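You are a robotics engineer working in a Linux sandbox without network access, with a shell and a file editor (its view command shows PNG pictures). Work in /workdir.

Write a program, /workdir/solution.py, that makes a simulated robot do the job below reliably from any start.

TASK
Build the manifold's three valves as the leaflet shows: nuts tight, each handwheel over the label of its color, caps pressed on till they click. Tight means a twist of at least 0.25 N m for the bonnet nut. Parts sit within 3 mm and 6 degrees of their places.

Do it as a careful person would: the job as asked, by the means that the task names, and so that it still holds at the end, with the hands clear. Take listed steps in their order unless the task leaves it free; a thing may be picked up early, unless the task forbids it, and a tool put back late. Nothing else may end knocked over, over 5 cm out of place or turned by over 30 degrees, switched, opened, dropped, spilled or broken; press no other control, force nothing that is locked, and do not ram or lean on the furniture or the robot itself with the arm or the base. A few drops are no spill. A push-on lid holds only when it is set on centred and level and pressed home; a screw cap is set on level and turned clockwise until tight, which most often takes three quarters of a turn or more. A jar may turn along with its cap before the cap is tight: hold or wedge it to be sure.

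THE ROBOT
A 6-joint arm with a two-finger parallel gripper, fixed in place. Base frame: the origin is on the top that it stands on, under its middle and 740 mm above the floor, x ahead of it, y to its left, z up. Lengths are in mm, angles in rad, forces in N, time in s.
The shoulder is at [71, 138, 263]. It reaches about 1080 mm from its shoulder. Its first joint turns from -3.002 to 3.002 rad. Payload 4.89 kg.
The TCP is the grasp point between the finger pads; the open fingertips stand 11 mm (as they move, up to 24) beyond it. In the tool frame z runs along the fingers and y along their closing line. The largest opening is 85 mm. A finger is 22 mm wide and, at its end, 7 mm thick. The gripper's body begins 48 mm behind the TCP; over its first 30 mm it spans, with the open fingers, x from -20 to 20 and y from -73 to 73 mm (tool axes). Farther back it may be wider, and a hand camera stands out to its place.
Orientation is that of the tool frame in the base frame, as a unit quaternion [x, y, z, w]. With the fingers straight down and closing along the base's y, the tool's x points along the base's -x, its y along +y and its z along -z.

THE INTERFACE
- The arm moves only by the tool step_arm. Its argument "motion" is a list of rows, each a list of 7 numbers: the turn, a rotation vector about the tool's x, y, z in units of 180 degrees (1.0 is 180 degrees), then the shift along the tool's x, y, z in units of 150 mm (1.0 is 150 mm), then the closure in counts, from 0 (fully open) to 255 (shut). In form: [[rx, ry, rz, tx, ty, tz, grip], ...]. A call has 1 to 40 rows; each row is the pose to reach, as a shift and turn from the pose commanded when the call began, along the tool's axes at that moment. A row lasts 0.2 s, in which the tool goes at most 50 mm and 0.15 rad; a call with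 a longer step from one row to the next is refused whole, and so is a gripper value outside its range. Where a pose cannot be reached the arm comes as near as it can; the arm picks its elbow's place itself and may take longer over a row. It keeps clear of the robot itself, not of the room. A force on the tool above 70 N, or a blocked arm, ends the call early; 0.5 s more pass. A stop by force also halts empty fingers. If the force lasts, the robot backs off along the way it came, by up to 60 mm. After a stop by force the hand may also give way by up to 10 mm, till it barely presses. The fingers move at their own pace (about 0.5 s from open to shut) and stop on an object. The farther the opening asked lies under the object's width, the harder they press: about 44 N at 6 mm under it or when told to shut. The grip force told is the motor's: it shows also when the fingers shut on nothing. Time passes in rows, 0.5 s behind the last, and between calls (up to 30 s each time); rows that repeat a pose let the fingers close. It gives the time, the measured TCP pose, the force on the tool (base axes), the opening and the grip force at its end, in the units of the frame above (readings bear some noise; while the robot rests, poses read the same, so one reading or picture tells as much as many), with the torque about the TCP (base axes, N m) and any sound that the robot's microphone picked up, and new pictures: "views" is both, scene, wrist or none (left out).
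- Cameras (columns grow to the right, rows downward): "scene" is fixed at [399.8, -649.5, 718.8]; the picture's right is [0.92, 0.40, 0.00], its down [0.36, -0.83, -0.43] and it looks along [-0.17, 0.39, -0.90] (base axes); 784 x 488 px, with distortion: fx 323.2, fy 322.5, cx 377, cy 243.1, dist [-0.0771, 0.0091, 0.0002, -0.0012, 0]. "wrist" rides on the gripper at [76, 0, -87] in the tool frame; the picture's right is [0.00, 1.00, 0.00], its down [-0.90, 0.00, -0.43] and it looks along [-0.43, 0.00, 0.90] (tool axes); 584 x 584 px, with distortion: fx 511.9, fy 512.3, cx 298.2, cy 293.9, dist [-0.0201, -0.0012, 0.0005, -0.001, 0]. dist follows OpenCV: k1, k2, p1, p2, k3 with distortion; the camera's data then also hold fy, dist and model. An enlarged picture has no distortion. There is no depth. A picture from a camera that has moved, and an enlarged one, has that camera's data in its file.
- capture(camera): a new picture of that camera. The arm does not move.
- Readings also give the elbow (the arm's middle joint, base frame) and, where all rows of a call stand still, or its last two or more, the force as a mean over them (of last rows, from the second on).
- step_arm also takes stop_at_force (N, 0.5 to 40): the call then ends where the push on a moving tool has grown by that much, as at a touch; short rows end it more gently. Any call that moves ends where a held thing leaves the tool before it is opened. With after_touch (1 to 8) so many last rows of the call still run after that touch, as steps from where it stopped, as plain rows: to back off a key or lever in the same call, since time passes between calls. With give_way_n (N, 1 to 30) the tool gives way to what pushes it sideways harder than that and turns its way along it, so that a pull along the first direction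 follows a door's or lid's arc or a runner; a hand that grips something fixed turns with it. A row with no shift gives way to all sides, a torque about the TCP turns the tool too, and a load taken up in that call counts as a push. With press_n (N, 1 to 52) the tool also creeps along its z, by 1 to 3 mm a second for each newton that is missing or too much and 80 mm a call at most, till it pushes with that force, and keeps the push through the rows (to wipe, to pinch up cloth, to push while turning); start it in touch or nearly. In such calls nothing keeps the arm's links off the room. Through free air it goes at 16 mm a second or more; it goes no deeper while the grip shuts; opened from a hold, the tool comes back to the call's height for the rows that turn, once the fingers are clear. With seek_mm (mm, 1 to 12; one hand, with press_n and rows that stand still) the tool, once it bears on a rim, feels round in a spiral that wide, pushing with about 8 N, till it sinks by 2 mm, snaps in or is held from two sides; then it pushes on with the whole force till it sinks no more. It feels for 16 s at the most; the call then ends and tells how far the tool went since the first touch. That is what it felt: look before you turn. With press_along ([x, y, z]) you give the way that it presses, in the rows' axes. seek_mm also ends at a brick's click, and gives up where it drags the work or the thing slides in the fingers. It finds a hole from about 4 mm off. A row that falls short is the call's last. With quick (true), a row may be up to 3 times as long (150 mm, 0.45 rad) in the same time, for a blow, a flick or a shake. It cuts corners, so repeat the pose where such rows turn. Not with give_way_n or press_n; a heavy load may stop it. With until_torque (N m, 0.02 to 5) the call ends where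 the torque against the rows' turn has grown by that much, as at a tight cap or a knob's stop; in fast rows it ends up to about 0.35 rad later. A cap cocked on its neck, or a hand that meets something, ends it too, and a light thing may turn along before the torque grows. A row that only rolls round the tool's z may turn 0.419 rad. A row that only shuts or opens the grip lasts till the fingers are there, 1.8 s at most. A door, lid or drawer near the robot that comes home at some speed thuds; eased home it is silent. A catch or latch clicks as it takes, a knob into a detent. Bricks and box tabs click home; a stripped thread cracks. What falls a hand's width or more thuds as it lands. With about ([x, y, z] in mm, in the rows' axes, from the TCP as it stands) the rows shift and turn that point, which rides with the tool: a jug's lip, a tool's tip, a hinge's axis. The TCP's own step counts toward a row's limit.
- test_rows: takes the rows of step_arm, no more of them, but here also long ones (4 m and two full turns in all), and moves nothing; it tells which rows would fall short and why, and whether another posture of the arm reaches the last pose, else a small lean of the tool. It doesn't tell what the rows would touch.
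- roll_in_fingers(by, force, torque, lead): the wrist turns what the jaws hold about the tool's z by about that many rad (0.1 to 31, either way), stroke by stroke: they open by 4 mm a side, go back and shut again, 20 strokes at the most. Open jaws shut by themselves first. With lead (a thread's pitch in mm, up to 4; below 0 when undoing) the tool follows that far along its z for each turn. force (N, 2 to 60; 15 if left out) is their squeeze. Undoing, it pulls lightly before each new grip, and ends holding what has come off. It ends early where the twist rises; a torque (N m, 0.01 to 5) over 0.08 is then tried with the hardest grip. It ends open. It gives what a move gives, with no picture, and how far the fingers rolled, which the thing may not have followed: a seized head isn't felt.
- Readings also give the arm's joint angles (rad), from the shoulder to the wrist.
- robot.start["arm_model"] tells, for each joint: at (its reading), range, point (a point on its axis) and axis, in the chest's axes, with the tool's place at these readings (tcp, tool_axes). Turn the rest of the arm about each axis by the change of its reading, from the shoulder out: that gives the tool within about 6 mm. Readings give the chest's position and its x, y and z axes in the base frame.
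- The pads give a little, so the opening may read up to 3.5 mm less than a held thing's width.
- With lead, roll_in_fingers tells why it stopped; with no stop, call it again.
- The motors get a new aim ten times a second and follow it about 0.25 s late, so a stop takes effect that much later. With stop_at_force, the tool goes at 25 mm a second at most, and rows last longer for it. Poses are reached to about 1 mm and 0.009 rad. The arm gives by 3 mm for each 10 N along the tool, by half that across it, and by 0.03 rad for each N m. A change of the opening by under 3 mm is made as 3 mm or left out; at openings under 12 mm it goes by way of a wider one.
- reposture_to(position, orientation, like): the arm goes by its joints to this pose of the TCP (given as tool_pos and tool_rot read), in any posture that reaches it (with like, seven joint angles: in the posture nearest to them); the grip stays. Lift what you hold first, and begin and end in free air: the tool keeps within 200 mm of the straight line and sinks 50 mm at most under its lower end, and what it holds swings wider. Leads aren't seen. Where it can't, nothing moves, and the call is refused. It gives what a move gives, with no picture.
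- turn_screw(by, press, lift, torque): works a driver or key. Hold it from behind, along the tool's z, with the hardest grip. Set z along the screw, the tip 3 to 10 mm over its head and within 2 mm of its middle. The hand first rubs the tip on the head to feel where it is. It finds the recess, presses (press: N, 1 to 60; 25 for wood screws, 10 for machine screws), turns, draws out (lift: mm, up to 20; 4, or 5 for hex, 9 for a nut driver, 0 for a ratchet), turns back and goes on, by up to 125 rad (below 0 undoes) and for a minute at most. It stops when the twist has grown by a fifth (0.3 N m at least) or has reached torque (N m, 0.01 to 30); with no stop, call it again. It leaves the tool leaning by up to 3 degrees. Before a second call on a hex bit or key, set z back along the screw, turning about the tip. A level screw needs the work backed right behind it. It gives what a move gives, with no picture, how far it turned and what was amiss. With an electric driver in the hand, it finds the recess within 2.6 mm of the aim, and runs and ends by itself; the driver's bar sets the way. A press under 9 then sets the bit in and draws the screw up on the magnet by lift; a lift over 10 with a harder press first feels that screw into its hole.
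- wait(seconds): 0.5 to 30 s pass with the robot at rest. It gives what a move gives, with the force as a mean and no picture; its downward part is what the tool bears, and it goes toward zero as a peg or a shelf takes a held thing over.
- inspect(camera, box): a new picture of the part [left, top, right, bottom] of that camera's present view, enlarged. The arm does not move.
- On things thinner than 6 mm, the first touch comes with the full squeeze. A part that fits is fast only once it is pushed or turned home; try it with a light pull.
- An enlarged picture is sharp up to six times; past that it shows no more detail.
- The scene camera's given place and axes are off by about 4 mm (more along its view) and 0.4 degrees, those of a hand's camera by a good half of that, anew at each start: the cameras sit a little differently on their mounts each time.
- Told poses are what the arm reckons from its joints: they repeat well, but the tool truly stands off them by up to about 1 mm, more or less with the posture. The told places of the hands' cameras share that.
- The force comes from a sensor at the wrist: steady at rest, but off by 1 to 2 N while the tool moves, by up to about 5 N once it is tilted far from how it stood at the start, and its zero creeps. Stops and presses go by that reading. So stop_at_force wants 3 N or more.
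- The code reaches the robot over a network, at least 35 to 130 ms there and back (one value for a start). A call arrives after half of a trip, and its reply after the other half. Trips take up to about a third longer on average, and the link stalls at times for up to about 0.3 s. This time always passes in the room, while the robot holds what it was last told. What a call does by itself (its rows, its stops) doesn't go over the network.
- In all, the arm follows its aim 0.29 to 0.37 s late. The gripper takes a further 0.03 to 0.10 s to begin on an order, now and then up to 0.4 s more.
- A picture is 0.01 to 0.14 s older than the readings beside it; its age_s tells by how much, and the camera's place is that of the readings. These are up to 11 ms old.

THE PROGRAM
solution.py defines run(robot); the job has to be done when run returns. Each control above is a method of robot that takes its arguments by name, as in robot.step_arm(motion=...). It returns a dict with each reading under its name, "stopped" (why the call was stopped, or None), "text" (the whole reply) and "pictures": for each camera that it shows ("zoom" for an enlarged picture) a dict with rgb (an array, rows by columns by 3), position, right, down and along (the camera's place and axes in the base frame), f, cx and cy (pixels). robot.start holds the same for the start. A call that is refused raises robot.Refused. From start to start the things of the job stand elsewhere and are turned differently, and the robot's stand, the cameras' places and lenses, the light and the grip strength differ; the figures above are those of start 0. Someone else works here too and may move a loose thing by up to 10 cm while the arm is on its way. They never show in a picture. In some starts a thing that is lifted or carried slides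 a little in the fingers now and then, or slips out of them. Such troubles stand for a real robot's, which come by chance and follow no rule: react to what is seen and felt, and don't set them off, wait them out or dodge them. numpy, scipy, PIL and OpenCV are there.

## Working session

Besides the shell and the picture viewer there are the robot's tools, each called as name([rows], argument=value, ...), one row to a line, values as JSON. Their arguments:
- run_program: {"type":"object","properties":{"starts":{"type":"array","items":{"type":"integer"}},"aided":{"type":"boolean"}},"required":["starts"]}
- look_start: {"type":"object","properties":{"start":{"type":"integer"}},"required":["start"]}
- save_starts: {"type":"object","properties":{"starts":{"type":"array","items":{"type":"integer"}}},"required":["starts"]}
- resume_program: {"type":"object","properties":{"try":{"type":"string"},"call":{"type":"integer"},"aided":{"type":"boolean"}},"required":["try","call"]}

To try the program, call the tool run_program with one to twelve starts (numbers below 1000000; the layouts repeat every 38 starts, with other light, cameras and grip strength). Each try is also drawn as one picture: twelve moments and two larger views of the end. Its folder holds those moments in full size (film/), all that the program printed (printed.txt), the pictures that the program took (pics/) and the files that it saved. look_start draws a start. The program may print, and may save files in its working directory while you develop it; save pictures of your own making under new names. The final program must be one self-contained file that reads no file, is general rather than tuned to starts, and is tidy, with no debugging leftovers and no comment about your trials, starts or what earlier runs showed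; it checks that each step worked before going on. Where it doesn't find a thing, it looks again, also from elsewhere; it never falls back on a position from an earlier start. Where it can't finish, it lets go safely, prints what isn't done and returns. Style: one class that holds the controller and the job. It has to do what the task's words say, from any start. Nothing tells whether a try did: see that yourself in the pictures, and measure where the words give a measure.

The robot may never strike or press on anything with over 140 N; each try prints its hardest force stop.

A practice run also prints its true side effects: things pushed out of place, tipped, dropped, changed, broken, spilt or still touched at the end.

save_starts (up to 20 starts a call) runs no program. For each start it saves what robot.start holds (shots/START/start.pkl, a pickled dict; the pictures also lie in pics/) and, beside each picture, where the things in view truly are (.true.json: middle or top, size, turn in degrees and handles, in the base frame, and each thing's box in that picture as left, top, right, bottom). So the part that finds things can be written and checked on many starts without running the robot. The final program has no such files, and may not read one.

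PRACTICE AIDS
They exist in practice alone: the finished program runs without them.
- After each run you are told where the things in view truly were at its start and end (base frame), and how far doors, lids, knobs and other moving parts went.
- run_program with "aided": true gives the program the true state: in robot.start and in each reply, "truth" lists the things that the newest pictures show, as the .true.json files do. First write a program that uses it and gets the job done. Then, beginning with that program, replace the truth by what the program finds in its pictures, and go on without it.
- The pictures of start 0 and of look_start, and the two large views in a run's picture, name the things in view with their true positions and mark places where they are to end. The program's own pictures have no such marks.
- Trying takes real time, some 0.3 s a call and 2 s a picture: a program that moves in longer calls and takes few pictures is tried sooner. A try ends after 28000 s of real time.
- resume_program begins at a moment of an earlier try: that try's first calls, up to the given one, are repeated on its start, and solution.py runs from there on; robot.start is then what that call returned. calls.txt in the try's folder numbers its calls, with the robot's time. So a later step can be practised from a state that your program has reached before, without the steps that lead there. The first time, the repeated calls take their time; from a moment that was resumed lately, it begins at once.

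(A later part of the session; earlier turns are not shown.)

```bash
cd /workdir; cat src/c_cam*; cat src/dev.py src/r_un.py src/r_x.py; cat m.sh lg.sh
```

```text
    # ------------------------------------------------------------------ pictures

    def told_place(self, picture):
        axes = np.stack([picture[name] for name in ("right", "down", "along")], -1)
        return self.make_pose(picture["position"], Rotation.from_matrix(axes).as_matrix())

    def shot(self, picture, camera="wrist"):
        """A picture with its camera model. The wrist camera is placed from the tool, as calibrated."""
        lens = np.array([[picture["f"], 0, picture["cx"]], [0, picture.get("fy", picture["f"]), picture["cy"]],
                         [0, 0, 1.0]])
        shot = Record(camera=camera, pose=self.told_place(picture), lens=lens, rgb=picture["rgb"].astype(np.float32),
                      dist=np.array(picture.get("dist", np.zeros(5)), float), tones=None, fingers=None, edges={},
                      opening=self.reading["width"])
        if camera == "wrist":
            shot.tool = self.make_pose(self.reading["tool_pos"], shot.pose[:3, :3] @ self.mount[:3, :3].T)
            shot.pose = shot.tool @ self.camera
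        return shot

    def view(self):
        """The wrist camera's picture from where the arm stands."""
        picture = self.reading.get("pictures", {}).get("wrist")
        if picture is None:
            picture = self.robot.capture(camera="wrist")["pictures"]["wrist"]
        return self.shot(picture)

    def lens_now(self):
        """The wrist camera's model where the arm stands."""
        model = self.shot(self.robot.start["pictures"]["wrist"])
        model.pose = self.pose @ self.camera
        return model

    def close_up(self, point, radius):
        """An enlarged wrist picture of a ball round that point."""
        model = self.lens_now()
        size = model.rgb.shape[0]
        half = np.clip(radius * model.lens[0, 0] / np.linalg.norm(point - model.pose[:3, 3]), 49, size / 2)
        u, v = np.clip(self.project(model, point), half, size - half)
        box = [int(u - half), int(v - half), int(u + half), int(v + half)]
        return self.shot(self.robot.inspect(camera="wrist", box=box)["pictures"]["zoom"])

    @staticmethod
    def project(shot, points):
        local = (np.asarray(points, float) - shot.pose[:3, 3]) @ shot.pose[:3, :3]
        x, y = np.moveaxis(local[..., :2] / np.maximum(local[..., 2:], 1.0), -1, 0)
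        k1, k2, p1, p2, k3 = shot.dist
        r2 = np.minimum(x * x + y * y, 3.0)
        gain = 1 + r2 * (k1 + r2 * (k2 + r2 * k3))
        x, y = x * gain + 2 * p1 * x * y + p2 * (r2 + 2 * x * x), y * gain + p1 * (r2 + 2 * y * y) + 2 * p2 * x * y
        return np.stack([x, y], -1) * np.diag(shot.lens)[:2] + shot.lens[:2, 2]

    @staticmethod
    def at_height(shot, pixels, height):
        flat = cv2.undistortPoints(np.asarray(pixels, float).reshape(-1, 1, 2), shot.lens, shot.dist)[:, 0]
        rays = np.c_[flat, np.ones(len(flat))] @ shot.pose[:3, :3].T
        return shot.pose[:3, 3] + rays * (height - shot.pose[2, 3]) / np.minimum(rays[:, 2:], -0.05)

    def lookup(self, shot, image, points):
        """The image's values where the points show; NaN outside the picture."""
        pixels = self.project(shot, points).astype(np.float32)
        flat = pixels.reshape(-1, 2)
        grid = np.resize(flat, (len(flat) // 1000 + 1, 1000, 2))
        values = cv2.remap(image, grid, None, cv2.INTER_LINEAR, borderValue=(np.nan,) * 4)
        return values.reshape(-1, *image.shape[2:])[:len(flat)].reshape(pixels.shape[:-1] + image.shape[2:])

    def tones(self, shot):
        """Per-pixel likeness (0 to 1) to the materials on the bench, judged against the bench's wood."""
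        if shot.tones is None:
            level = np.log(cv2.GaussianBlur(shot.rgb, (0, 0), 0.8) + 5.0)
            warm, cool = level[..., 0] - level[..., 1], level[..., 2] - level[..., 1]
            woody = (warm > 0.03) & (warm < 0.55) & (cool < -0.1) & (cool > -0.75) & (level[..., 1] > 3.2)
            if woody.mean() > 0.25 or shot.camera not in self.wood:
                self.wood[shot.camera] = [np.median(channel[woody]) for channel in (warm, cool, level[..., 1])]
            warm, cool, light = [a - b for a, b in zip((warm, cool, level[..., 1]), self.wood[shot.camera])]
            ramp = self.ramp
            shot.tones = {
                "red": ramp(warm, 0.3, 0.5) * ramp(cool, -0.1, 0.1),
                "green": ramp(-warm, 0.5, 0.7) * ramp(-cool, -0.55, -0.35),
                "blue": ramp(cool, 0.6, 0.8) * ramp(-warm, 0.45, 0.6),
                "brass": ramp(-cool, 0.15, 0.35) * ramp(warm, -0.25, -0.15),
                "grey": ramp(cool - warm, 0.2, 0.4) * ramp(-warm, -0.05, 0.05) * ramp(warm, -0.6, -0.45)
                * ramp(-cool, -0.85, -0.7),
            }
            shot.warm, shot.cool, shot.light = warm, cool, light
        return shot.tones

    @staticmethod
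    def ramp(values, low, high):
        return np.clip((values - low) / (high - low), 0, 1).astype(np.float32)

    # ------------------------------------------------------------------ finding the manifold

    def label_blobs(self, shot):
        """Where on the bench the picture shows coloured patches of about a label's size."""
        blobs = []
        for colour in COLOURS:
            mask = cv2.morphologyEx((self.tones(shot)[colour] > 0.5).astype(np.uint8), cv2.MORPH_CLOSE, np.ones((3, 3)))
            for contour in cv2.findContours(mask, cv2.RETR_EXTERNAL, cv2.CHAIN_APPROX_SIMPLE)[0]:
                if len(contour) >= 4:
                    points = self.at_height(shot, contour[:, 0], LABEL_Z)[:, :2]
                    centre, size, _ = cv2.minAreaRect(points.astype(np.float32))
                    if 22 < max(size) < 100 and 5 < min(size) < 42:
                        blobs.append(np.array(centre))
        return blobs

    def match_manifold(self, shot):
        """The best row of three labels with a brass pipe behind it: (score, frame, colours)."""
        tones = self.tones(shot)
        patch = np.array(list(product(np.linspace(-32, 32, 9), (-9, 9), [LABEL_Z]))) + [0, LABEL_Y, 0]
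        labels = np.array([patch + [x, 0, 0] for x in (-PITCH, 0, PITCH)])
        pipe = np.array(list(product(np.linspace(-130, 130, 27), (-6, 0, 6), [45])))
        best = (0.0, None, None)
        for a, b in permutations(self.label_blobs(shot), 2):
            length = np.linalg.norm(b - a)
            for first, second in ((-1, 1), (-1, 0), (0, 1)):
                if abs(length - (second - first) * PITCH) > 22:
                    continue
                frame = self.make_pose([0, 0, 0], self.turn("z", np.arctan2(*(b - a)[::-1])))
                frame[:2, 3] = (a + b) / 2 - self.apply(frame, [(first + second) * PITCH / 2, LABEL_Y, 0])[:2]
                seen = {colour: np.nan_to_num(self.lookup(shot, tones[colour], self.apply(frame, labels))).mean(1)
                        for colour in COLOURS}
                brass = np.nan_to_num(self.lookup(shot, tones["brass"], self.apply(frame, pipe))).mean()
                for order in permutations(COLOURS):
                    score = np.mean([seen[colour][i] for i, colour in enumerate(order)]) * min(1.0, brass / 0.6)
                    if score > best[0]:
                        best = (score, frame, order)
        return best

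    def sight_gap(self, eyes, point, ignore):
        """How closely the lines of sight from the eyes to the point pass anything that stands on the bench."""
        rays = eyes - point
        lengths = np.linalg.norm(rays, axis=1)[:, None]
        shares = np.minimum(np.geomspace(20, 600, 16) / lengths, 1)
        line = point + rays[:, None] * shares[..., None]
        return np.min([self.distance(line, block).min(1) for block in self.solids(ignore)], 0)

    def look_at(self, point, distance=500.0):
        """Takes a wrist picture that has the point near its middle; None if the arm can't get there."""
        plain = list(product(np.radians(np.arange(0, 360, 15)), np.radians([-12, 0, 12, 25, 45]),
                             [0], [0], [0], (1.0, 0.85)))
        odd = self.random.uniform([0, -0.6, -0.8, -0.25, -0.3, 0.7], [2 * np.pi, 1.3, 0.8, 0.25, 0.05, 1.25], (2500, 6))
        yaw, lean, side, right, down, away = np.vstack([plain, odd]).T
        axes = self.tool_axes(yaw, lean) @ self.turn("x", side)
        sight = axes @ self.camera[:3, :3] @ np.c_[right, down, np.ones(len(yaw))][..., None]
        sight = sight[..., 0] / np.linalg.norm(sight, axis=1)
        eyes = point - sight * distance * away[:, None]
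        postures = self.posture(self.make_pose(eyes - axes @ self.camera[:3, 3], axes), False)
        gaps = self.clearance(postures, self.opening)
        hidden = np.clip(25 - self.sight_gap(eyes, point + 30 * UP, self.parts + self.valves), 0, 30)
        way = np.linalg.norm((postures - self.posture(self.pose)) * METRIC, axis=1)
        cost = (2 * (40 - gaps) + 4 * hidden + 160 * (1 + sight[:, 2]) + 60 * np.abs(1 - away) + 15 * np.abs(side)
                + 150 * np.hypot(right, down) + 0.03 * way)
        for index in [index for index in np.argsort(cost) if gaps[index] > 12][:4]:
            if self.travel(postures[index], views="wrist"):
                return self.view()
        return None

    def find_manifold(self):
        """Looks with the hand where the scene camera hints at the manifold, and then all round the robot."""
        score, frame, _ = self.match_manifold(self.shot(self.robot.start["pictures"]["scene"], "scene"))
        hints = [frame[:3, 3]] if score > 0.25 else []
        facing = self.posture(self.pose)[0]
        sweep = sorted(np.radians(np.arange(-90, 91, 36)), key=lambda azimuth: abs(azimuth - facing))
        hints += [self.base + self.apply(self.make_pose([0, 0, 0], self.turn("z", a)), [480, 0, 0]) for a in sweep]
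        for hint in hints:
            for _ in range(2):
                shot = self.look_at(hint)
                if shot is None:
                    break
                score, frame, colours = self.match_manifold(shot)
                if score > 0.7:
                    self.set_manifold(frame, colours)
                    return
                if score < 0.25:
                    break
                hint = frame[:3, 3]
        raise RuntimeError("the manifold was not found")

    def set_manifold(self, frame, colours):
        self.frame = frame
        self.valves = [Record(colour=colour, neck=self.on_manifold(x, 0, NECK_TOP), outline=[(19, NECK_TOP)], done=[])
                       for x, colour in zip((-PITCH, 0, PITCH), colours)]

import time as _time, pickle as _pickle
class Guard:
    def __init__(s,robot,calls=1500,secs=3000,log=True):
        s._r=robot; s._n=calls; s._t=_time.time()+secs; s._i=0; s._log=open('log.txt','w'); s.truth=None
        s._log.write('# '+repr({k:robot.start[k] for k in ('tool_pos','tool_rot','width','joint angles','chest position','arm_model')})+'\n')
    def __getattr__(s,k):
        v=getattr(s._r,k)
        if k in('start','Refused'): return v
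        def f(**kw):
            s._n-=1; s._i+=1
            if s._n<0 or _time.time()>s._t: raise SystemExit('budget')
            r=v(**kw)
            skip=('time_s','tool_pos','tool_rot','force','moment','width','finger_force','joint angles','elbow','chest position','chest axes',"joints allow a turn about the tool's z of",'mean force')
            a={x:(len(y) if x=='motion' else y) for x,y in kw.items()}
            s._log.write('%d %s %s %s %s\n'%(s._i,k,a,' '.join(str(r[x]) for x in ('time_s','tool_pos','force','moment','width','finger_force') if x in r),'|'.join(l for l in r['text'].split('\n') if l.split(':')[0] not in skip)[:300])); s._log.flush()
            if r.get('truth') is not None and r.get('pictures'):
                s.truth=r['truth']
                with open('truth.pkl','ab') as o: _pickle.dump((s._i,r['truth']),o)
            return r
        return f
    def note(s,*a):
        s._log.write('# '+' '.join(str(np.round(x,2).tolist()) if isinstance(x,(np.ndarray,float)) else str(x) for x in a)+'\n'); s._log.flush()

class Dev(ValveBuilder):
    def note(s,*a): s.robot.note(*a)
    def keep(s,tag,shot,part,pose,prior):
        with open('keep.pkl','ab') as o: _pickle.dump(dict(i=s.robot._i,tag=tag,kind=part.kind,colour=part.colour,pose=pose,prior=prior,cam=shot.pose,tool=shot.tool,lens=shot.lens,opening=shot.opening,wood=s.wood['wrist']),o)
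def run(robot):
    Dev(Guard(robot,1300,9000)).run()

class Dev(ValveBuilder):
    def note(s,*a): s.robot.note(*a)
    def keep(s,*a): pass
    def rake(s,part):
        with open('state.pkl','ab') as o: _pickle.dump((s.robot._i,{k:v for k,v in vars(s).items() if k!='robot'},[p is part for p in s.parts].index(True)),o)
        s.n=getattr(s,'n',0)+1
        if s.n>2: raise SystemExit
        super().rake(part)
def run(robot):
    try: Dev(Guard(robot,1300,9000)).run()
    except SystemExit: pass
python3 mk.py a_head,b_arm,c_cam,d_fit,e_room,e_parts,e_watch,f_job,dev,${1:-r_un}
# lg.sh run_start from to
awk -v a=$2 -v b=$3 '$1!="#"{n=$1} n>=a && n<=b' runs/$1/log.txt | sed "s/step_arm //; s/'//g; s/motion: //; s/stop_at_force/saf/; s/, /,/g" | cut -c1-${4:-230}
```

```bash
cd /workdir; cat src/b_arm*
```

```text
    # ------------------------------------------------------------------ arm model

    def measure_arm(self, model, chest):
        """Takes the lengths of the arm's links from the robot's description of its joints."""
        base, _, _, elbow, wrist1, wrist2, wrist3 = np.array(model["point"]) + chest
        across, roll_axis = np.array(model["axis"][1]), np.array(model["axis"][6])
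        wrist3 = wrist3 + roll_axis * ((wrist2 - wrist3) @ roll_axis)
        self.base = base
        self.upper_arm = np.linalg.norm(np.cross(elbow - base, across))
        self.forearm = np.linalg.norm(np.cross(wrist1 - elbow, across))
        self.side_offset = (wrist2 - base) @ across
        self.wrist_link = np.linalg.norm(wrist3 - wrist2)
        self.hand_length = np.linalg.norm(np.array(model["tcp"]) + chest - wrist3)
        self.longest = self.upper_arm + self.forearm - 8.0

    @staticmethod
    def arm_plane(azimuth):
        cos, sin, zero = np.cos(azimuth), np.sin(azimuth), np.zeros_like(azimuth)
        return np.stack([cos, sin, zero], -1), np.stack([-sin, cos, zero], -1)

    def posture(self, pose, flipped=None):
        """Pose to [azimuth, wrist radius, wrist height, pitch, side lean, roll], the wrist flipped or not.

        Straight lines in these numbers stay within reach and within the joints' ranges.
        """
        flipped = self.flipped if flipped is None else flipped
        x, z = pose[..., :3, 0], pose[..., :3, 2]
        wrist = pose[..., :3, 3] - self.hand_length * z - self.base
        radius = np.maximum(np.hypot(wrist[..., 0], wrist[..., 1]), self.side_offset)
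        azimuth = np.arctan2(wrist[..., 1], wrist[..., 0]) - np.arcsin(self.side_offset / radius)
        out, across = self.arm_plane(azimuth)
        pitch = np.arctan2((z * out).sum(-1), -z[..., 2]) - np.pi * flipped
        link = np.cos(pitch)[..., None] * out + np.sin(pitch)[..., None] * UP
        wrist = wrist - self.wrist_link * link
        roll = np.arctan2(-(np.cross(link, x) * z).sum(-1), -(link * x).sum(-1))
        lean = np.arcsin(np.clip((z * across).sum(-1), -1, 1))
        return np.stack([azimuth, (wrist * out).sum(-1), wrist[..., 2], pitch,
                         np.where(flipped, np.pi - lean, lean), roll], -1)

    def links(self, posture):
        """The tool's pose and the arm's joint points for postures."""
        _, radius, height, pitch, lean, roll = np.moveaxis(posture[..., None], -2, 0)
        out, across = self.arm_plane(posture[..., 0])
        link = np.cos(pitch) * out + np.sin(pitch) * UP
        z = np.cos(lean) * (np.sin(pitch) * out - np.cos(pitch) * UP) + np.sin(lean) * across
        x = -np.cos(roll) * link - np.sin(roll) * np.cross(z, link)
        wrist1 = self.base + radius * out + height * UP
        wrist2 = wrist1 + self.side_offset * across
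        tcp = wrist2 + self.wrist_link * link + self.hand_length * z
        span = np.maximum(np.hypot(radius, height), 1.0)
        rise = np.arctan2(height, radius) + np.arccos(np.clip(
            (self.upper_arm ** 2 + span ** 2 - self.forearm ** 2) / (2 * self.upper_arm * span), -1, 1))
        elbow = self.base + self.upper_arm * (np.cos(rise) * out + np.sin(rise) * UP)
        pose = self.make_pose(tcp, np.stack([x, np.cross(z, x), z], -1))
        droop = np.arctan2((elbow - wrist1)[..., 2], ((wrist1 - elbow) * out).sum(-1))
        return Record(pose=pose, elbow=elbow, wrist1=wrist1, wrist2=wrist2, link=link, across=across,
                      bend=np.pi / 2 + droop + pitch[..., 0])

    def in_reach(self, posture, arm):
        """Whether the postures lie within the joints' ranges and away from where the wrist locks."""
        azimuth, radius, height, _, lean, roll = np.moveaxis(posture, -1, 0)
        span = np.hypot(radius, height)
        return ((span < self.longest) & (span > 135) & (radius > 40) & (np.abs(azimuth) < 2.9)
                & (arm.bend > -1.08) & (arm.bend < 4.68) & (np.abs(roll) < 2.97)
                & (np.abs(np.pi / 2 - lean) < 2.85) & ((np.abs(np.pi / 2 - lean) > 0.3) | (height > 100)))

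    @staticmethod
    def tip_reach(opening):
        return float(np.interp(opening, *TIP_REACH))

    def hand_spheres(self, opening, ignore=()):
        """The hand as spheres [x, y, z, radius] in the tool frame; the first twelve are the fingertips."""
        tip, half = self.tip_reach(opening), opening / 2
        sides = (-1, 1)
        spheres = [(x, s * (half + 3.5), tip - z, 4.5) for s in sides for x in (-7, 0, 7) for z in (4.5, 12)]
        spheres += [(x, s * (half + 8), tip - z, 8) for s in sides for x in (-4, 4) for z in (24, 36)]
        spheres += [(x, s * (half + 17), tip - 52, 15) for s in sides for x in (-6, 6)]
        spheres += [(0, s * (opening / 8 + 44), -66, 21) for s in sides]
        spheres += [(0, 0, -z, 42) for z in (92, 120, 150, 180, 210, 242, 270)]
        spheres += [(85, 0, -102, 28), (52, 0, -125, 16), (-36, 0, -108, 21)]
        if self.held is not None and not any(self.held is other for other in ignore):
            shape = SHAPES[self.held.kind]
            rim = self.circle(shape.radius - 8, 4.0, 8)
            spheres += [(*point, 8) for point in self.apply(self.held.in_hand, rim)]
        return np.array(spheres, float)

    @staticmethod
    def circle(radius, height, count):
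        angle = np.linspace(0, 2 * np.pi, count, endpoint=False)
        return np.stack([radius * np.cos(angle), radius * np.sin(angle), np.full(count, height)], -1)

    def block(self, centre, half, rounding=0.0, axes=np.eye(3)):
        """An obstacle: a box whose upright edges are grown by a rounding."""
        return Record(pose=self.make_pose(centre, axes), half=np.array(half, float), rounding=rounding)

    def column(self, foot, radius, height):
        return self.block([foot[0], foot[1], height / 2], [0, 0, height / 2], radius)

    def by_manifold(self, centre, half):
        return self.block(self.on_manifold(*centre), half, 0.0, self.frame[:3, :3])

    @staticmethod
    def distance(points, block):
        local = np.abs((points - block.pose[:3, 3]) @ block.pose[:3, :3]) - block.half
        flat = np.linalg.norm(np.maximum(local[..., :2], 0), axis=-1)
        flat += np.minimum(local[..., :2].max(-1), 0) - block.rounding
        both = np.stack([flat, local[..., 2]], -1)
        return np.linalg.norm(np.maximum(both, 0), axis=-1) + np.minimum(both.max(-1), 0)

    def obstacles(self, ignore=()):
        return self.floors + self.limits + self.solids(ignore)

    def solids(self, ignore=()):
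        """What stands up from the bench and may hide a part."""
        plate, stand = self.block([10, -42, 88], [138, 170, 14]), self.column([0, 0], 100, 80)
        blocks = [plate, stand, self.column(self.base, 72, 335), self.mast, self.column(MAST, 40, 115)] + self.furniture
        if self.frame is not None:
            blocks += [self.by_manifold((5, 0, 32), (168, 22, 32)), self.by_manifold((0, 22, 28), (PITCH + 8, 22, 28))]
        for valve in self.valves:
            if not any(valve is other for other in ignore):
                blocks += [self.column(valve.neck, radius, top) for radius, top in valve.outline]
        for part in self.parts:
            if part is not self.held and not any(part is other for other in ignore):
                blocks += self.outline(part)
        return blocks

    def outline(self, part):
        shape = SHAPES[part.kind]
        return [self.block(self.middle(part), [0, 0, shape.height / 2], shape.radius, part.pose[:3, :3])]

    def gap_to_mast(self, arm):
        """Seen from above: how far the arm's links stay from the mast on the robot's plate."""
        upper, fore = (arm.elbow - self.base) / self.upper_arm, (arm.wrist1 - arm.elbow) / self.forearm
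        housing = arm.elbow + 40 * arm.across + 17.4 * upper - 14.5 * fore
        limbs = [(self.base + 138 * arm.across, arm.elbow + 138 * arm.across, 55),
                 (housing, housing + 120 * arm.across, 102), (arm.elbow + 61 * fore, arm.elbow + 81 * fore, 76),
                 (arm.elbow, arm.wrist1, 54), (arm.wrist1 - 53 * fore, arm.wrist1 - 30 * fore, 86),
                 (arm.wrist1, arm.wrist2, 80), (arm.wrist2, arm.wrist2 + 100 * arm.link, 72)]
        gaps = []
        for a, b, radius in limbs:
            limb, mast = (b - a)[..., :2], MAST - a[..., :2]
            part = np.clip((limb * mast).sum(-1) / ((limb * limb).sum(-1) + 1e-9), 0, 1)
            gaps.append(np.linalg.norm(mast - part[..., None] * limb, axis=-1) - radius)
        return np.min(gaps, 0)

    def clearance(self, postures, opening, ignore=()):
        """For each posture the least gap, up to 40 mm, between the arm and anything known."""
        flat = postures.reshape(-1, 6)
        arm, hand = self.links(flat), self.hand_spheres(opening, ignore)
        hand_points = hand[:, :3] @ np.swapaxes(arm.pose[:, :3, :3], 1, 2) + arm.pose[:, None, :3, 3]
        arm_points = [arm.wrist1 + (arm.elbow - arm.wrist1) * part for part in (0.0, 0.15, 0.3, 0.5)]
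        arm_points += [arm.wrist1 + offset * arm.across for offset in (-25, 45, 90)]
        arm_points += [arm.wrist2 + offset * arm.link for offset in (-30, 0, 30, 60)]
        points = np.concatenate([hand_points, np.stack(arm_points, 1)], 1)
        radii = np.r_[hand[:, 3], np.full(len(arm_points), 45.0)]
        lowest = points[..., 2] - radii
        gap = np.minimum(lowest[:, radii > 10].min(1), 40.0)
        gap = np.where(self.in_reach(flat, arm), np.minimum(gap, 2 * self.gap_to_mast(arm)), -1000.0)
        for part in (0.0, 0.12, 0.25, 0.4, 0.6):
            centre = self.base + (arm.elbow - self.base) * part + 140 * arm.across
            gaps = np.linalg.norm(points - centre[:, None], axis=-1) - radii - (68 if part == 0 else 52)
            gap = np.minimum(gap, gaps.min(1))
        for block in self.obstacles(ignore):
            extent = np.abs(block.pose[:3, :3]) @ (block.half + [block.rounding, block.rounding, 0]) + 40
            live = np.flatnonzero(gap > -25)
            near = (np.abs(points[live] - block.pose[:3, 3]) < extent + radii[:, None]).all(-1)
            which, sphere = np.nonzero(near[:, :len(hand)] if block is self.mast else near)
            np.minimum.at(gap, live[which], self.distance(points[live[which], sphere], block) - radii[sphere])
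        return gap.reshape(postures.shape[:-1])

    # ------------------------------------------------------------------ motion

    @property
    def pose(self):
        return self.make_pose(self.reading["tool_pos"], Rotation.from_quat(self.reading["tool_rot"]).as_matrix())

    @property
    def flipped(self):
        return self.reading["joint angles"][5] < 0

    def rows(self, poses):
        """The rows of step_arm for these poses, with the present opening."""
        local = np.linalg.inv(self.pose) @ np.array(poses)
        turns = Rotation.from_matrix(local[:, :3, :3]).as_rotvec() / np.pi
        for before, turn in zip(turns, turns[1:]):
            if np.linalg.norm(turn - before) > 1.0:
                turn -= 2 * turn / np.linalg.norm(turn)
        closure = np.full((len(local), 1), np.clip(255 * (1 - self.opening / 85), 0, 255))
        return np.hstack([turns, local[:, :3, 3] / 150, closure]).tolist()

    def send(self, poses, **options):
        """Moves through the poses; says whether the move ran to its end."""
        self.reading = self.robot.step_arm(motion=self.rows(poses), **options)
        self.heard += "".join(line for line in self.reading["text"].splitlines() if line.startswith("heard"))
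        return not self.reading["stopped"] and "out of reach" not in self.reading["text"]

    def between(self, start, goal, shares):
        shares = np.reshape(shares, (-1, 1))
        turn = Rotation.from_matrix(start[:3, :3].T @ goal[:3, :3]).as_rotvec()
        return list(self.make_pose(start[:3, 3] + shares * (goal - start)[:3, 3],
                                   start[:3, :3] @ Rotation.from_rotvec(shares * turn).as_matrix()))

    def line(self, goal, step=44.0, rest=0, **options):
        """Moves straight to the pose in steps of that length, and rests there for so many rows."""
        length = np.linalg.norm((goal - self.pose)[:3, 3])
        turn = Rotation.from_matrix(self.pose[:3, :3].T @ goal[:3, :3]).magnitude()
        count = int(np.ceil(max(min(length / step, 36), turn / 0.13, 1)))
        return self.send(self.between(self.pose, goal, np.arange(1, count + 1) / count) + [goal] * rest, **options)

    def nudge(self, shift, **options):
        return self.line(self.shifted(self.pose, shift), **options)

    def withdraw(self, goal):
        """Leaves whatever the hand is at in a straight line, gently at first."""
        for _ in range(3):
            length = np.linalg.norm((goal - self.pose)[:3, 3])
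            steps = np.r_[1.5, 3, 6, 11, 18, np.arange(26, length, 12)]
            if length < 3 or self.send(self.between(self.pose, goal, np.r_[steps[steps < length] / length, 1])):
                return

    def jaws(self, opening, rest=0):
        self.opening = float(np.clip(opening, 0, 85))
        self.line(self.pose, rest=rest)

    def sample(self, corners, spacing):
        """Postures along straight legs, so close that no step is longer than that part of a row."""
        path = []
        for a, b in zip(corners, corners[1:]):
            poses = self.links(np.linspace(a, b, 21)).pose
            moves = np.linalg.inv(poses[:-1]) @ poses[1:]
            shift = max(np.linalg.norm(moves[:, :3, 3], axis=1).max(), np.abs((b - a) * METRIC).max() / 20) / 44
            turn = Rotation.from_matrix(moves[:, :3, :3]).magnitude().max() / 0.13
            count = int(np.ceil(20 * max(shift, turn) / spacing - 0.01))
            path += list(np.linspace(a, b, count + 1)[1:])
        return np.array(path or [corners[-1]])

    def room_check(self, ends, margin):
        """A test of postures on a way between two ends: clear by the margin, and over the loose parts."""
        end_gaps, end_tcps = self.clearance(ends, self.opening), self.links(ends).pose[:, :3, 3]
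        hand = self.hand_spheres(self.opening)
        tallest = max([self.top_of(part) for part in self.parts if part is not self.held] + [25.0])
        cruise = tallest + 10 + (hand[:, 2] + hand[:, 3]).max()

        def check(postures):
            away = np.linalg.norm((postures[..., None, :] - ends) * METRIC, axis=-1)
            need = np.minimum(margin, (np.clip(end_gaps, -20, None) - 2 + 0.05 * away).min(-1))
            tcp = self.links(postures).pose[..., None, :3, 3]
            aside = np.linalg.norm((tcp - end_tcps)[..., :2], axis=-1)
            floor = np.minimum(cruise, (end_tcps[:, 2] - 8 + 0.3 * aside).min(-1))
            return (self.clearance(postures, self.opening) > need) & (tcp[..., 0, 2] > floor)

        return check

    def raised(self, posture, height, pull_in):
        """The posture with the tool at least that high and the wrist drawn in by up to that much."""
        posture = posture.copy()
        posture[2] += max(0.0, height - self.links(posture).pose[2, 3])
        posture[1] = min(max(posture[1] - pull_in, min(posture[1], 330.0), 220.0 * (height > 0)),
                         np.sqrt(max((self.longest - 1) ** 2 - posture[2] ** 2, 0.0)))
        return posture

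    def routes(self, a, b):
        """Yields free ways between two postures: up, across and down if that will do, else by a search."""
        ends = np.array([a, b])
        check = self.room_check(ends, 25)
        for height, pull_in in product((0, 130, 190, 250, 330, 400), (0, 120)):
            corners = [a, self.raised(a, height, pull_in), self.raised(b, height, pull_in), b]
            if check(self.sample(corners, 0.3)).all():
                yield corners
        for margin in (16, 6):
            check = self.room_check(ends, margin)
            corners = self.search(ends, check)
            if corners:
                yield self.straightened(corners, check)

    def search(self, ends, check):
        """Grows a tree of free postures from each end until the two meet."""
        trees = [Record(nodes=end[None], parents=[None]) for end in ends]
        spread = np.array([0.5, 250, 250, 0.8, 0.8, 0.7])
        for turn in range(160):
            tree, other = trees[turn % 2], trees[1 - turn % 2]
            aims = self.random.integers(len(other.nodes), size=10)
            near = tree.nodes[self.random.integers(len(tree.nodes), size=25)]
            targets = np.vstack([other.nodes[aims], near + self.random.normal(size=near.shape) * 90 / METRIC,
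                                 self.random.uniform(ends.min(0) - spread, ends.max(0) + spread, (15, 6))])
            distances = np.linalg.norm((targets[:, None] - tree.nodes) * METRIC, axis=-1)
            origins, lengths = distances.argmin(1), distances.min(1) + 1e-6
            part = np.minimum(np.arange(1, 13) * 11 / lengths[:, None], 1.0)[..., None]
            tried = tree.nodes[origins, None] * (1 - part) + targets[:, None] * part
            steps = check(tried).cumprod(1).sum(1)
            for index, aim in enumerate(aims):
                if steps[index] and part[index, steps[index] - 1] == 1.0:
                    way = self.branch(tree, origins[index])[::-1] + self.branch(other, aim)
                    return way[::-1] if turn % 2 else way
            grown = np.flatnonzero(steps)
            tree.nodes = np.vstack([tree.nodes, tried[grown, steps[grown] - 1]])
            tree.parents += list(origins[grown])
        return None

    @staticmethod
    def branch(tree, index):
        way = []
        while index is not None:
            way.append(tree.nodes[index])
            index = tree.parents[index]
        return way

    def straightened(self, corners, check):
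        way, index = [corners[0]], 0
        while index < len(corners) - 1:
            index = next((ahead for ahead in range(len(corners) - 1, index + 1, -1)
                          if check(self.sample([corners[index], corners[ahead]], 0.2)).all()), index + 1)
            way.append(corners[index])
        return way

    @staticmethod
    def depth(kind, upright):
        """How far a part reaches below its foot when its axis has this upward component."""
        radius, height = SHAPES[kind].profile.T
        upright = np.asarray(upright)[..., None]
        return (radius * np.sqrt(np.clip(1 - upright ** 2, 0, 1)) - height * upright).max(-1)

    def top_of(self, part):
        return part.pose[2, 3] + self.depth(part.kind, -part.pose[2, 2])

    @staticmethod
    def middle(part):
        return part.pose[:3, 3] + part.pose[:3, 2] * SHAPES[part.kind].height / 2

    def would_reach(self, corners, then):
        """Asks the robot whether it can follow the way and then reach the further poses."""
        for spacing in (1.0, 1.5, 2.0, 3.0, 4.5, 7.0):
            poses = list(self.links(self.sample(corners, spacing)).pose) + list(then)
            if len(poses) <= 40:
                try:
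                    return "would fall short" not in self.robot.test_rows(motion=self.rows(poses))
                except self.robot.Refused:
                    return False
        return False

    def follow(self, corners, **options):
        """Moves along the way, slowly and guarded where room is short; says whether it got to the end."""
        path = self.sample(corners, 0.2)
        gaps = minimum_filter1d(self.clearance(path, self.opening), 11)
        ticks = np.cumsum(np.ceil(4 / np.clip(gaps / 32, 0.2, 1)).astype(int))
        keep = np.diff(ticks // 20, prepend=0) > 0
        keep[-1] = True
        poses, gaps = list(self.links(path[keep]).pose), gaps[keep]
        for first in range(0, len(poses), 18):
            chunk, guard = poses[first:first + 18], {"stop_at_force": 14} if gaps[first:first + 18].min() < 10 else {}
            if first + 18 >= len(poses):
                return self.send(chunk + chunk[-1:], **guard, **options)
            if not self.send(chunk, **guard):
                return False

    def travel(self, goal, then=(), **options):
        """Goes to a posture from which the poses in `then` can be reached; says whether it did."""
        for corners in islice(self.routes(self.posture(self.pose), goal), 3):
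            if self.would_reach(corners, then):
                return self.follow(corners, **options)
        return False
```

```bash
cd /workdir; sh lg.sh 042_start64 395 470 190 | head -120
```

```text
395 {13,saf: 6} 939.4 [158.6,-196.0,23.5] [0.7,-0.6,2.8] [-0.31,0.11,0.03] 32.8 0.0 
396 {2} 940.6 [158.6,-196.1,23.6] [0.6,-1.2,3.3] [-0.26,0.11,0.06] 17.5 34.6 
397 {11} 943.5 [130.0,-258.4,53.8] [1.2,-0.3,2.1] [-0.23,0.13,0.05] 17.5 34.5 
# SETDOWN 0 1.16
398 test_rows {34}  every row is in reach
399 {18} 946.3 [94.0,-274.0,144.8] [0.5,1.6,1.9] [-0.4,-0.02,-0.02] 0.0 28.1 stopped in row 7: the held thing left the tool; the commanded pose is now the measured one
# DROPPED [94.0,-274.0,144.8]
400 wait {seconds: 2} 948.8 [93.9,-273.9,144.6] [0.2,1.4,1.9] [-0.37,-0.04,-0.05] 0.0 28.1 
401 test_rows {8}  every row is in reach
402 {9,views: wrist} 951.6 [95.4,-288.2,312.6] [1.1,0.7,-0.2] [-0.12,0.13,0.04] 0.0 27.9 
# pick cap [681.48,-60.47,0.0] 1.0
# station False 18.0 [-0.31,509.76,80.32,0.0,0.0,-0.31] 0.0 [0.0,0.0,75.0]
403 test_rows {23}  every row is in reach
404 {18} 956.7 [598.3,-181.9,134.7] [0.3,0.0,0.8] [0.0,0.04,-0.02] 32.8 0.0 
405 {5,views: wrist} 958.4 [681.4,-60.6,102.8] [0.3,-0.5,0.8] [0.05,0.04,-0.02] 32.8 0.1 
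406 inspect {camera: wrist,box: [230,206,362,339]}  4.39 times; it has an f,cx and cy of its own
# examine cap [681.74,-61.97,0.0] 1.0 [0.82,0.86,0.0,0.87,0.89] [681.19,-61.96,1.37] 1.0
407 {2} 960.2 [681.6,-62.3,90.3] [0.8,-0.6,0.9] [0.08,0.14,0.0] 32.8 0.0 
408 {13,saf: 6} 963.5 [682.4,-62.6,26.4] [0.5,0.2,0.6] [-0.04,0.09,-0.01] 32.8 0.0 
409 {2} 964.7 [682.4,-62.6,26.5] [0.5,0.0,1.0] [-0.02,0.11,-0.02] 17.5 34.9 
410 {11} 967.6 [681.4,-61.6,101.3] [-0.1,-0.3,0.3] [0.03,0.02,-0.02] 17.5 34.6 
411 test_rows {13}  every row is in reach
412 {13} 971.0 [375.4,-199.8,180.5] [0.3,0.0,0.3] [0.0,0.06,0.01] 17.5 34.5 
413 inspect {camera: wrist,box: [188,283,407,502]}  2.66 times; it has an f,cx and cy of its own
# hold cap [-0.4,0.06,-0.0,0.0,0.62,0.6] [0.57,-0.0,-1.3,0.26,0.7,0.63]
# still
414 {3} 973.2 [375.1,-200.7,170.0] [1.0,0.1,0.4] [-0.01,0.16,0.01] 17.5 35.0 
415 {2} 974.3 [375.1,-199.5,162.6] [0.1,-0.5,1.0] [0.06,0.03,0.0] 17.5 34.8 
416 {5,saf: 5} 976.0 [374.9,-200.0,150.3] [1.3,0.1,1.1] [0.07,0.14,0.01] 17.5 35.0 
# lowered [-0.27,-0.12,123.8]
417 {1} 977.0 [374.9,-200.1,150.3] [0.8,-0.5,1.0] [0.08,0.13,0.01] 33.5 0.0 
418 {7} 979.1 [374.9,-200.1,185.8] [0.9,-0.2,0.5] [0.02,0.16,-0.03] 33.5 0.1 
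419 {4} 980.5 [374.9,-200.2,185.7] [1.1,-0.2,0.5] [0.02,0.19,-0.03] 0.0 28.0 
420 {2} 981.6 [374.9,-199.8,182.2] [0.7,-0.7,1.0] [0.11,0.13,-0.01] 0.0 27.9 
421 {7,saf: 5} 983.7 [375.1,-200.3,162.9] [0.4,-0.5,2.6] [0.05,0.06,0.01] 0.0 25.7 stopped in row 7: the force on the tool changed by as much as was asked; the commanded pose now lies on the
422 {9,press_n: 25,press_along: [-0.005644464771634362,0.002041614917399663,0.9999819857507287],give_way_n: 1} 986.1 [375.1,-200.2,162.4] [0.7,0.3,25.7] [0.06,0.08,-0.01] 0.0 25.2 
423 {7} 988.2 [373.7,-198.6,163.7] [0.5,-1.1,1.1] [0.16,0.08,0.0] 0.0 27.7 
# height cap 1.7
424 {6} 990.1 [375.4,-200.2,185.7] [0.6,-0.1,0.1] [0.02,0.08,-0.03] 0.0 27.9 
425 {4} 991.5 [374.8,-199.3,186.5] [0.7,-0.2,0.2] [0.04,0.12,-0.02] 0.0 28.3 
426 {2} 992.6 [375.4,-200.3,181.6] [0.1,-0.2,0.3] [0.02,0.04,-0.01] 0.0 28.3 
427 {7,saf: 5} 994.7 [374.4,-200.1,162.8] [0.3,-0.2,2.2] [0.01,0.09,0.0] 0.0 25.3 stopped in row 7: the force on the tool changed by as much as was asked; the commanded pose now lies on the 
428 {9,press_n: 38,press_along: [0.0025620445115201933,0.0012009583647750906,0.9999959968054507],give_way_n: 1} 997.2 [374.3,-200.5,161.2] [0.7,0.6,36.2] [0.07,0.08,-0.01] 0.0 24.3 heard: sn
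429 {10} 999.8 [373.3,-198.2,161.5] [0.3,-0.5,0.7] [0.04,0.09,-0.01] 0.0 28.0 
# height cap -0.5
430 {6} 1001.7 [374.4,-200.1,187.2] [0.3,0.2,0.1] [-0.03,0.07,-0.03] 0.0 27.7 
431 test_rows {19}  every row is in reach
432 {18} 1006.2 [331.8,-59.4,320.0] [0.4,0.5,1.1] [-0.09,0.04,0.01] 0.0 28.5 
433 {3,views: wrist} 1007.5 [326.2,-49.9,331.4] [-0.1,0.1,0.5] [-0.06,-0.02,-0.01] 0.0 27.7 
434 test_rows {23}  every row is in reach
435 {18} 1012.1 [176.1,-350.0,377.6] [0.7,1.3,0.7] [-0.23,0.07,0.08] 0.0 28.2 
436 {6,views: wrist} 1014.0 [84.6,-397.5,392.9] [0.1,1.6,1.0] [-0.3,-0.03,0.11] 0.0 28.4 
437 test_rows {16}  every row is in reach
438 {17,views: wrist} 1018.4 [359.9,-356.7,391.2] [0.1,-0.3,1.0] [-0.02,0.01,-0.02] 0.0 28.1 
439 test_rows {9}  every row is in reach
440 {10,views: wrist} 1021.3 [669.0,-386.6,393.2] [0.0,-1.5,0.6] [0.21,0.03,0.04] 0.0 28.4 
441 inspect {camera: wrist,box: [0,283,98,381]}  5.88 times; it has an f,cx and cy of its own
# examine cover [529.62,-166.01,37.9] 0.0 [0.12,0.11,0.0,-0.09,0.09] [511.25,-146.42,-1.59] -0.2
# examine cap [528.73,-150.97,23.05] 0.0 [0.18,0.12,0.0,0.0,-0.04] [502.56,-120.37,-56.96] 0.52
# identify cap [528.73,-150.97,23.05] 0.0 [0.18,0.12,0.0,0.0]
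442 test_rows {7}  every row is in reach
443 {8,views: wrist} 1025.9 [660.7,-96.4,393.9] [0.2,-0.2,0.6] [0.02,0.0,-0.02] 0.0 28.2 
444 test_rows {11}  every row is in reach
445 {12,views: wrist} 1029.3 [416.8,-80.3,392.7] [0.3,1.0,0.6] [-0.21,0.0,0.04] 0.0 28.3 
446 test_rows {19}  every row is in reach
447 {18} 1033.9 [502.7,-347.0,368.8] [0.3,-0.3,0.6] [0.05,0.07,0.0] 0.0 28.1 
448 {2,views: wrist} 1035.0 [504.9,-357.7,368.8] [0.4,-0.6,0.9] [0.08,0.08,-0.01] 0.0 28.2 
449 test_rows {9}  every row is in reach
450 {10,views: wrist} 1038.0 [208.4,-353.3,366.2] [0.3,0.1,0.1] [-0.01,0.05,-0.01] 0.0 28.5 
451 test_rows {21}  every row is in reach
452 {18} 1043.4 [740.8,-262.5,388.3] [-0.1,-2.4,0.6] [0.38,0.05,0.07] 0.0 28.3 
453 {4,views: wrist} 1045.7 [812.7,-188.7,392.5] [0.9,-2.9,0.2] [0.44,0.18,0.07] 0.0 28.5 
454 test_rows {7}  every row is in reach
455 {8,views: wrist} 1048.2 [829.5,-443.6,391.4] [0.6,-1.2,0.7] [0.24,0.17,-0.01] 0.0 28.3 
456 test_rows {24}  every row is in reach
457 {18} 1052.8 [251.9,-367.4,345.0] [1.2,1.6,1.5] [-0.26,0.06,0.11] 0.0 28.4 
458 {7,views: wrist} 1054.9 [132.3,-291.9,358.2] [0.2,2.3,2.1] [-0.42,-0.19,0.24] 0.0 28.9 
459 test_rows {15}  every row is in reach
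460 {16,views: wrist} 1059.1 [535.2,60.7,390.6] [0.0,0.5,0.2] [-0.1,-0.06,-0.04] 0.0 28.2 
461 test_rows {9}  every row is in reach
462 {10,views: wrist} 1062.2 [281.6,75.3,392.4] [0.5,1.0,0.6] [-0.21,0.03,0.06] 0.0 28.0 
463 test_rows {14}  every row is in reach
464 {15,views: wrist} 1066.1 [790.2,64.8,393.5] [-0.3,-0.1,0.6] [-0.02,-0.06,-0.06] 0.0 27.8 
465 {22} 1071.3 [790.9,64.6,186.4] [0.6,-0.2,1.4] [-0.04,0.11,0.02] 0.0 28.1 
466 {17} 1075.3 [279.7,-199.0,184.2] [1.0,-0.5,0.4] [0.08,0.17,-0.01] 0.0 27.8 
467 {2} 1076.4 [279.6,-200.5,182.0] [-0.1,-0.1,0.1] [0.02,0.0,0.01] 0.0 27.8 
468 {7,saf: 5} 1078.5 [280.2,-199.5,156.6] [0.4,0.2,1.0] [-0.04,0.08,0.01] 0.0 28.8 
# height cap -5.4
469 {7} 1080.5 [279.5,-199.8,185.8] [0.1,-0.1,0.2] [0.01,0.04,-0.02] 0.0 27.4 
470 test_rows {7}  every row is in reach
```

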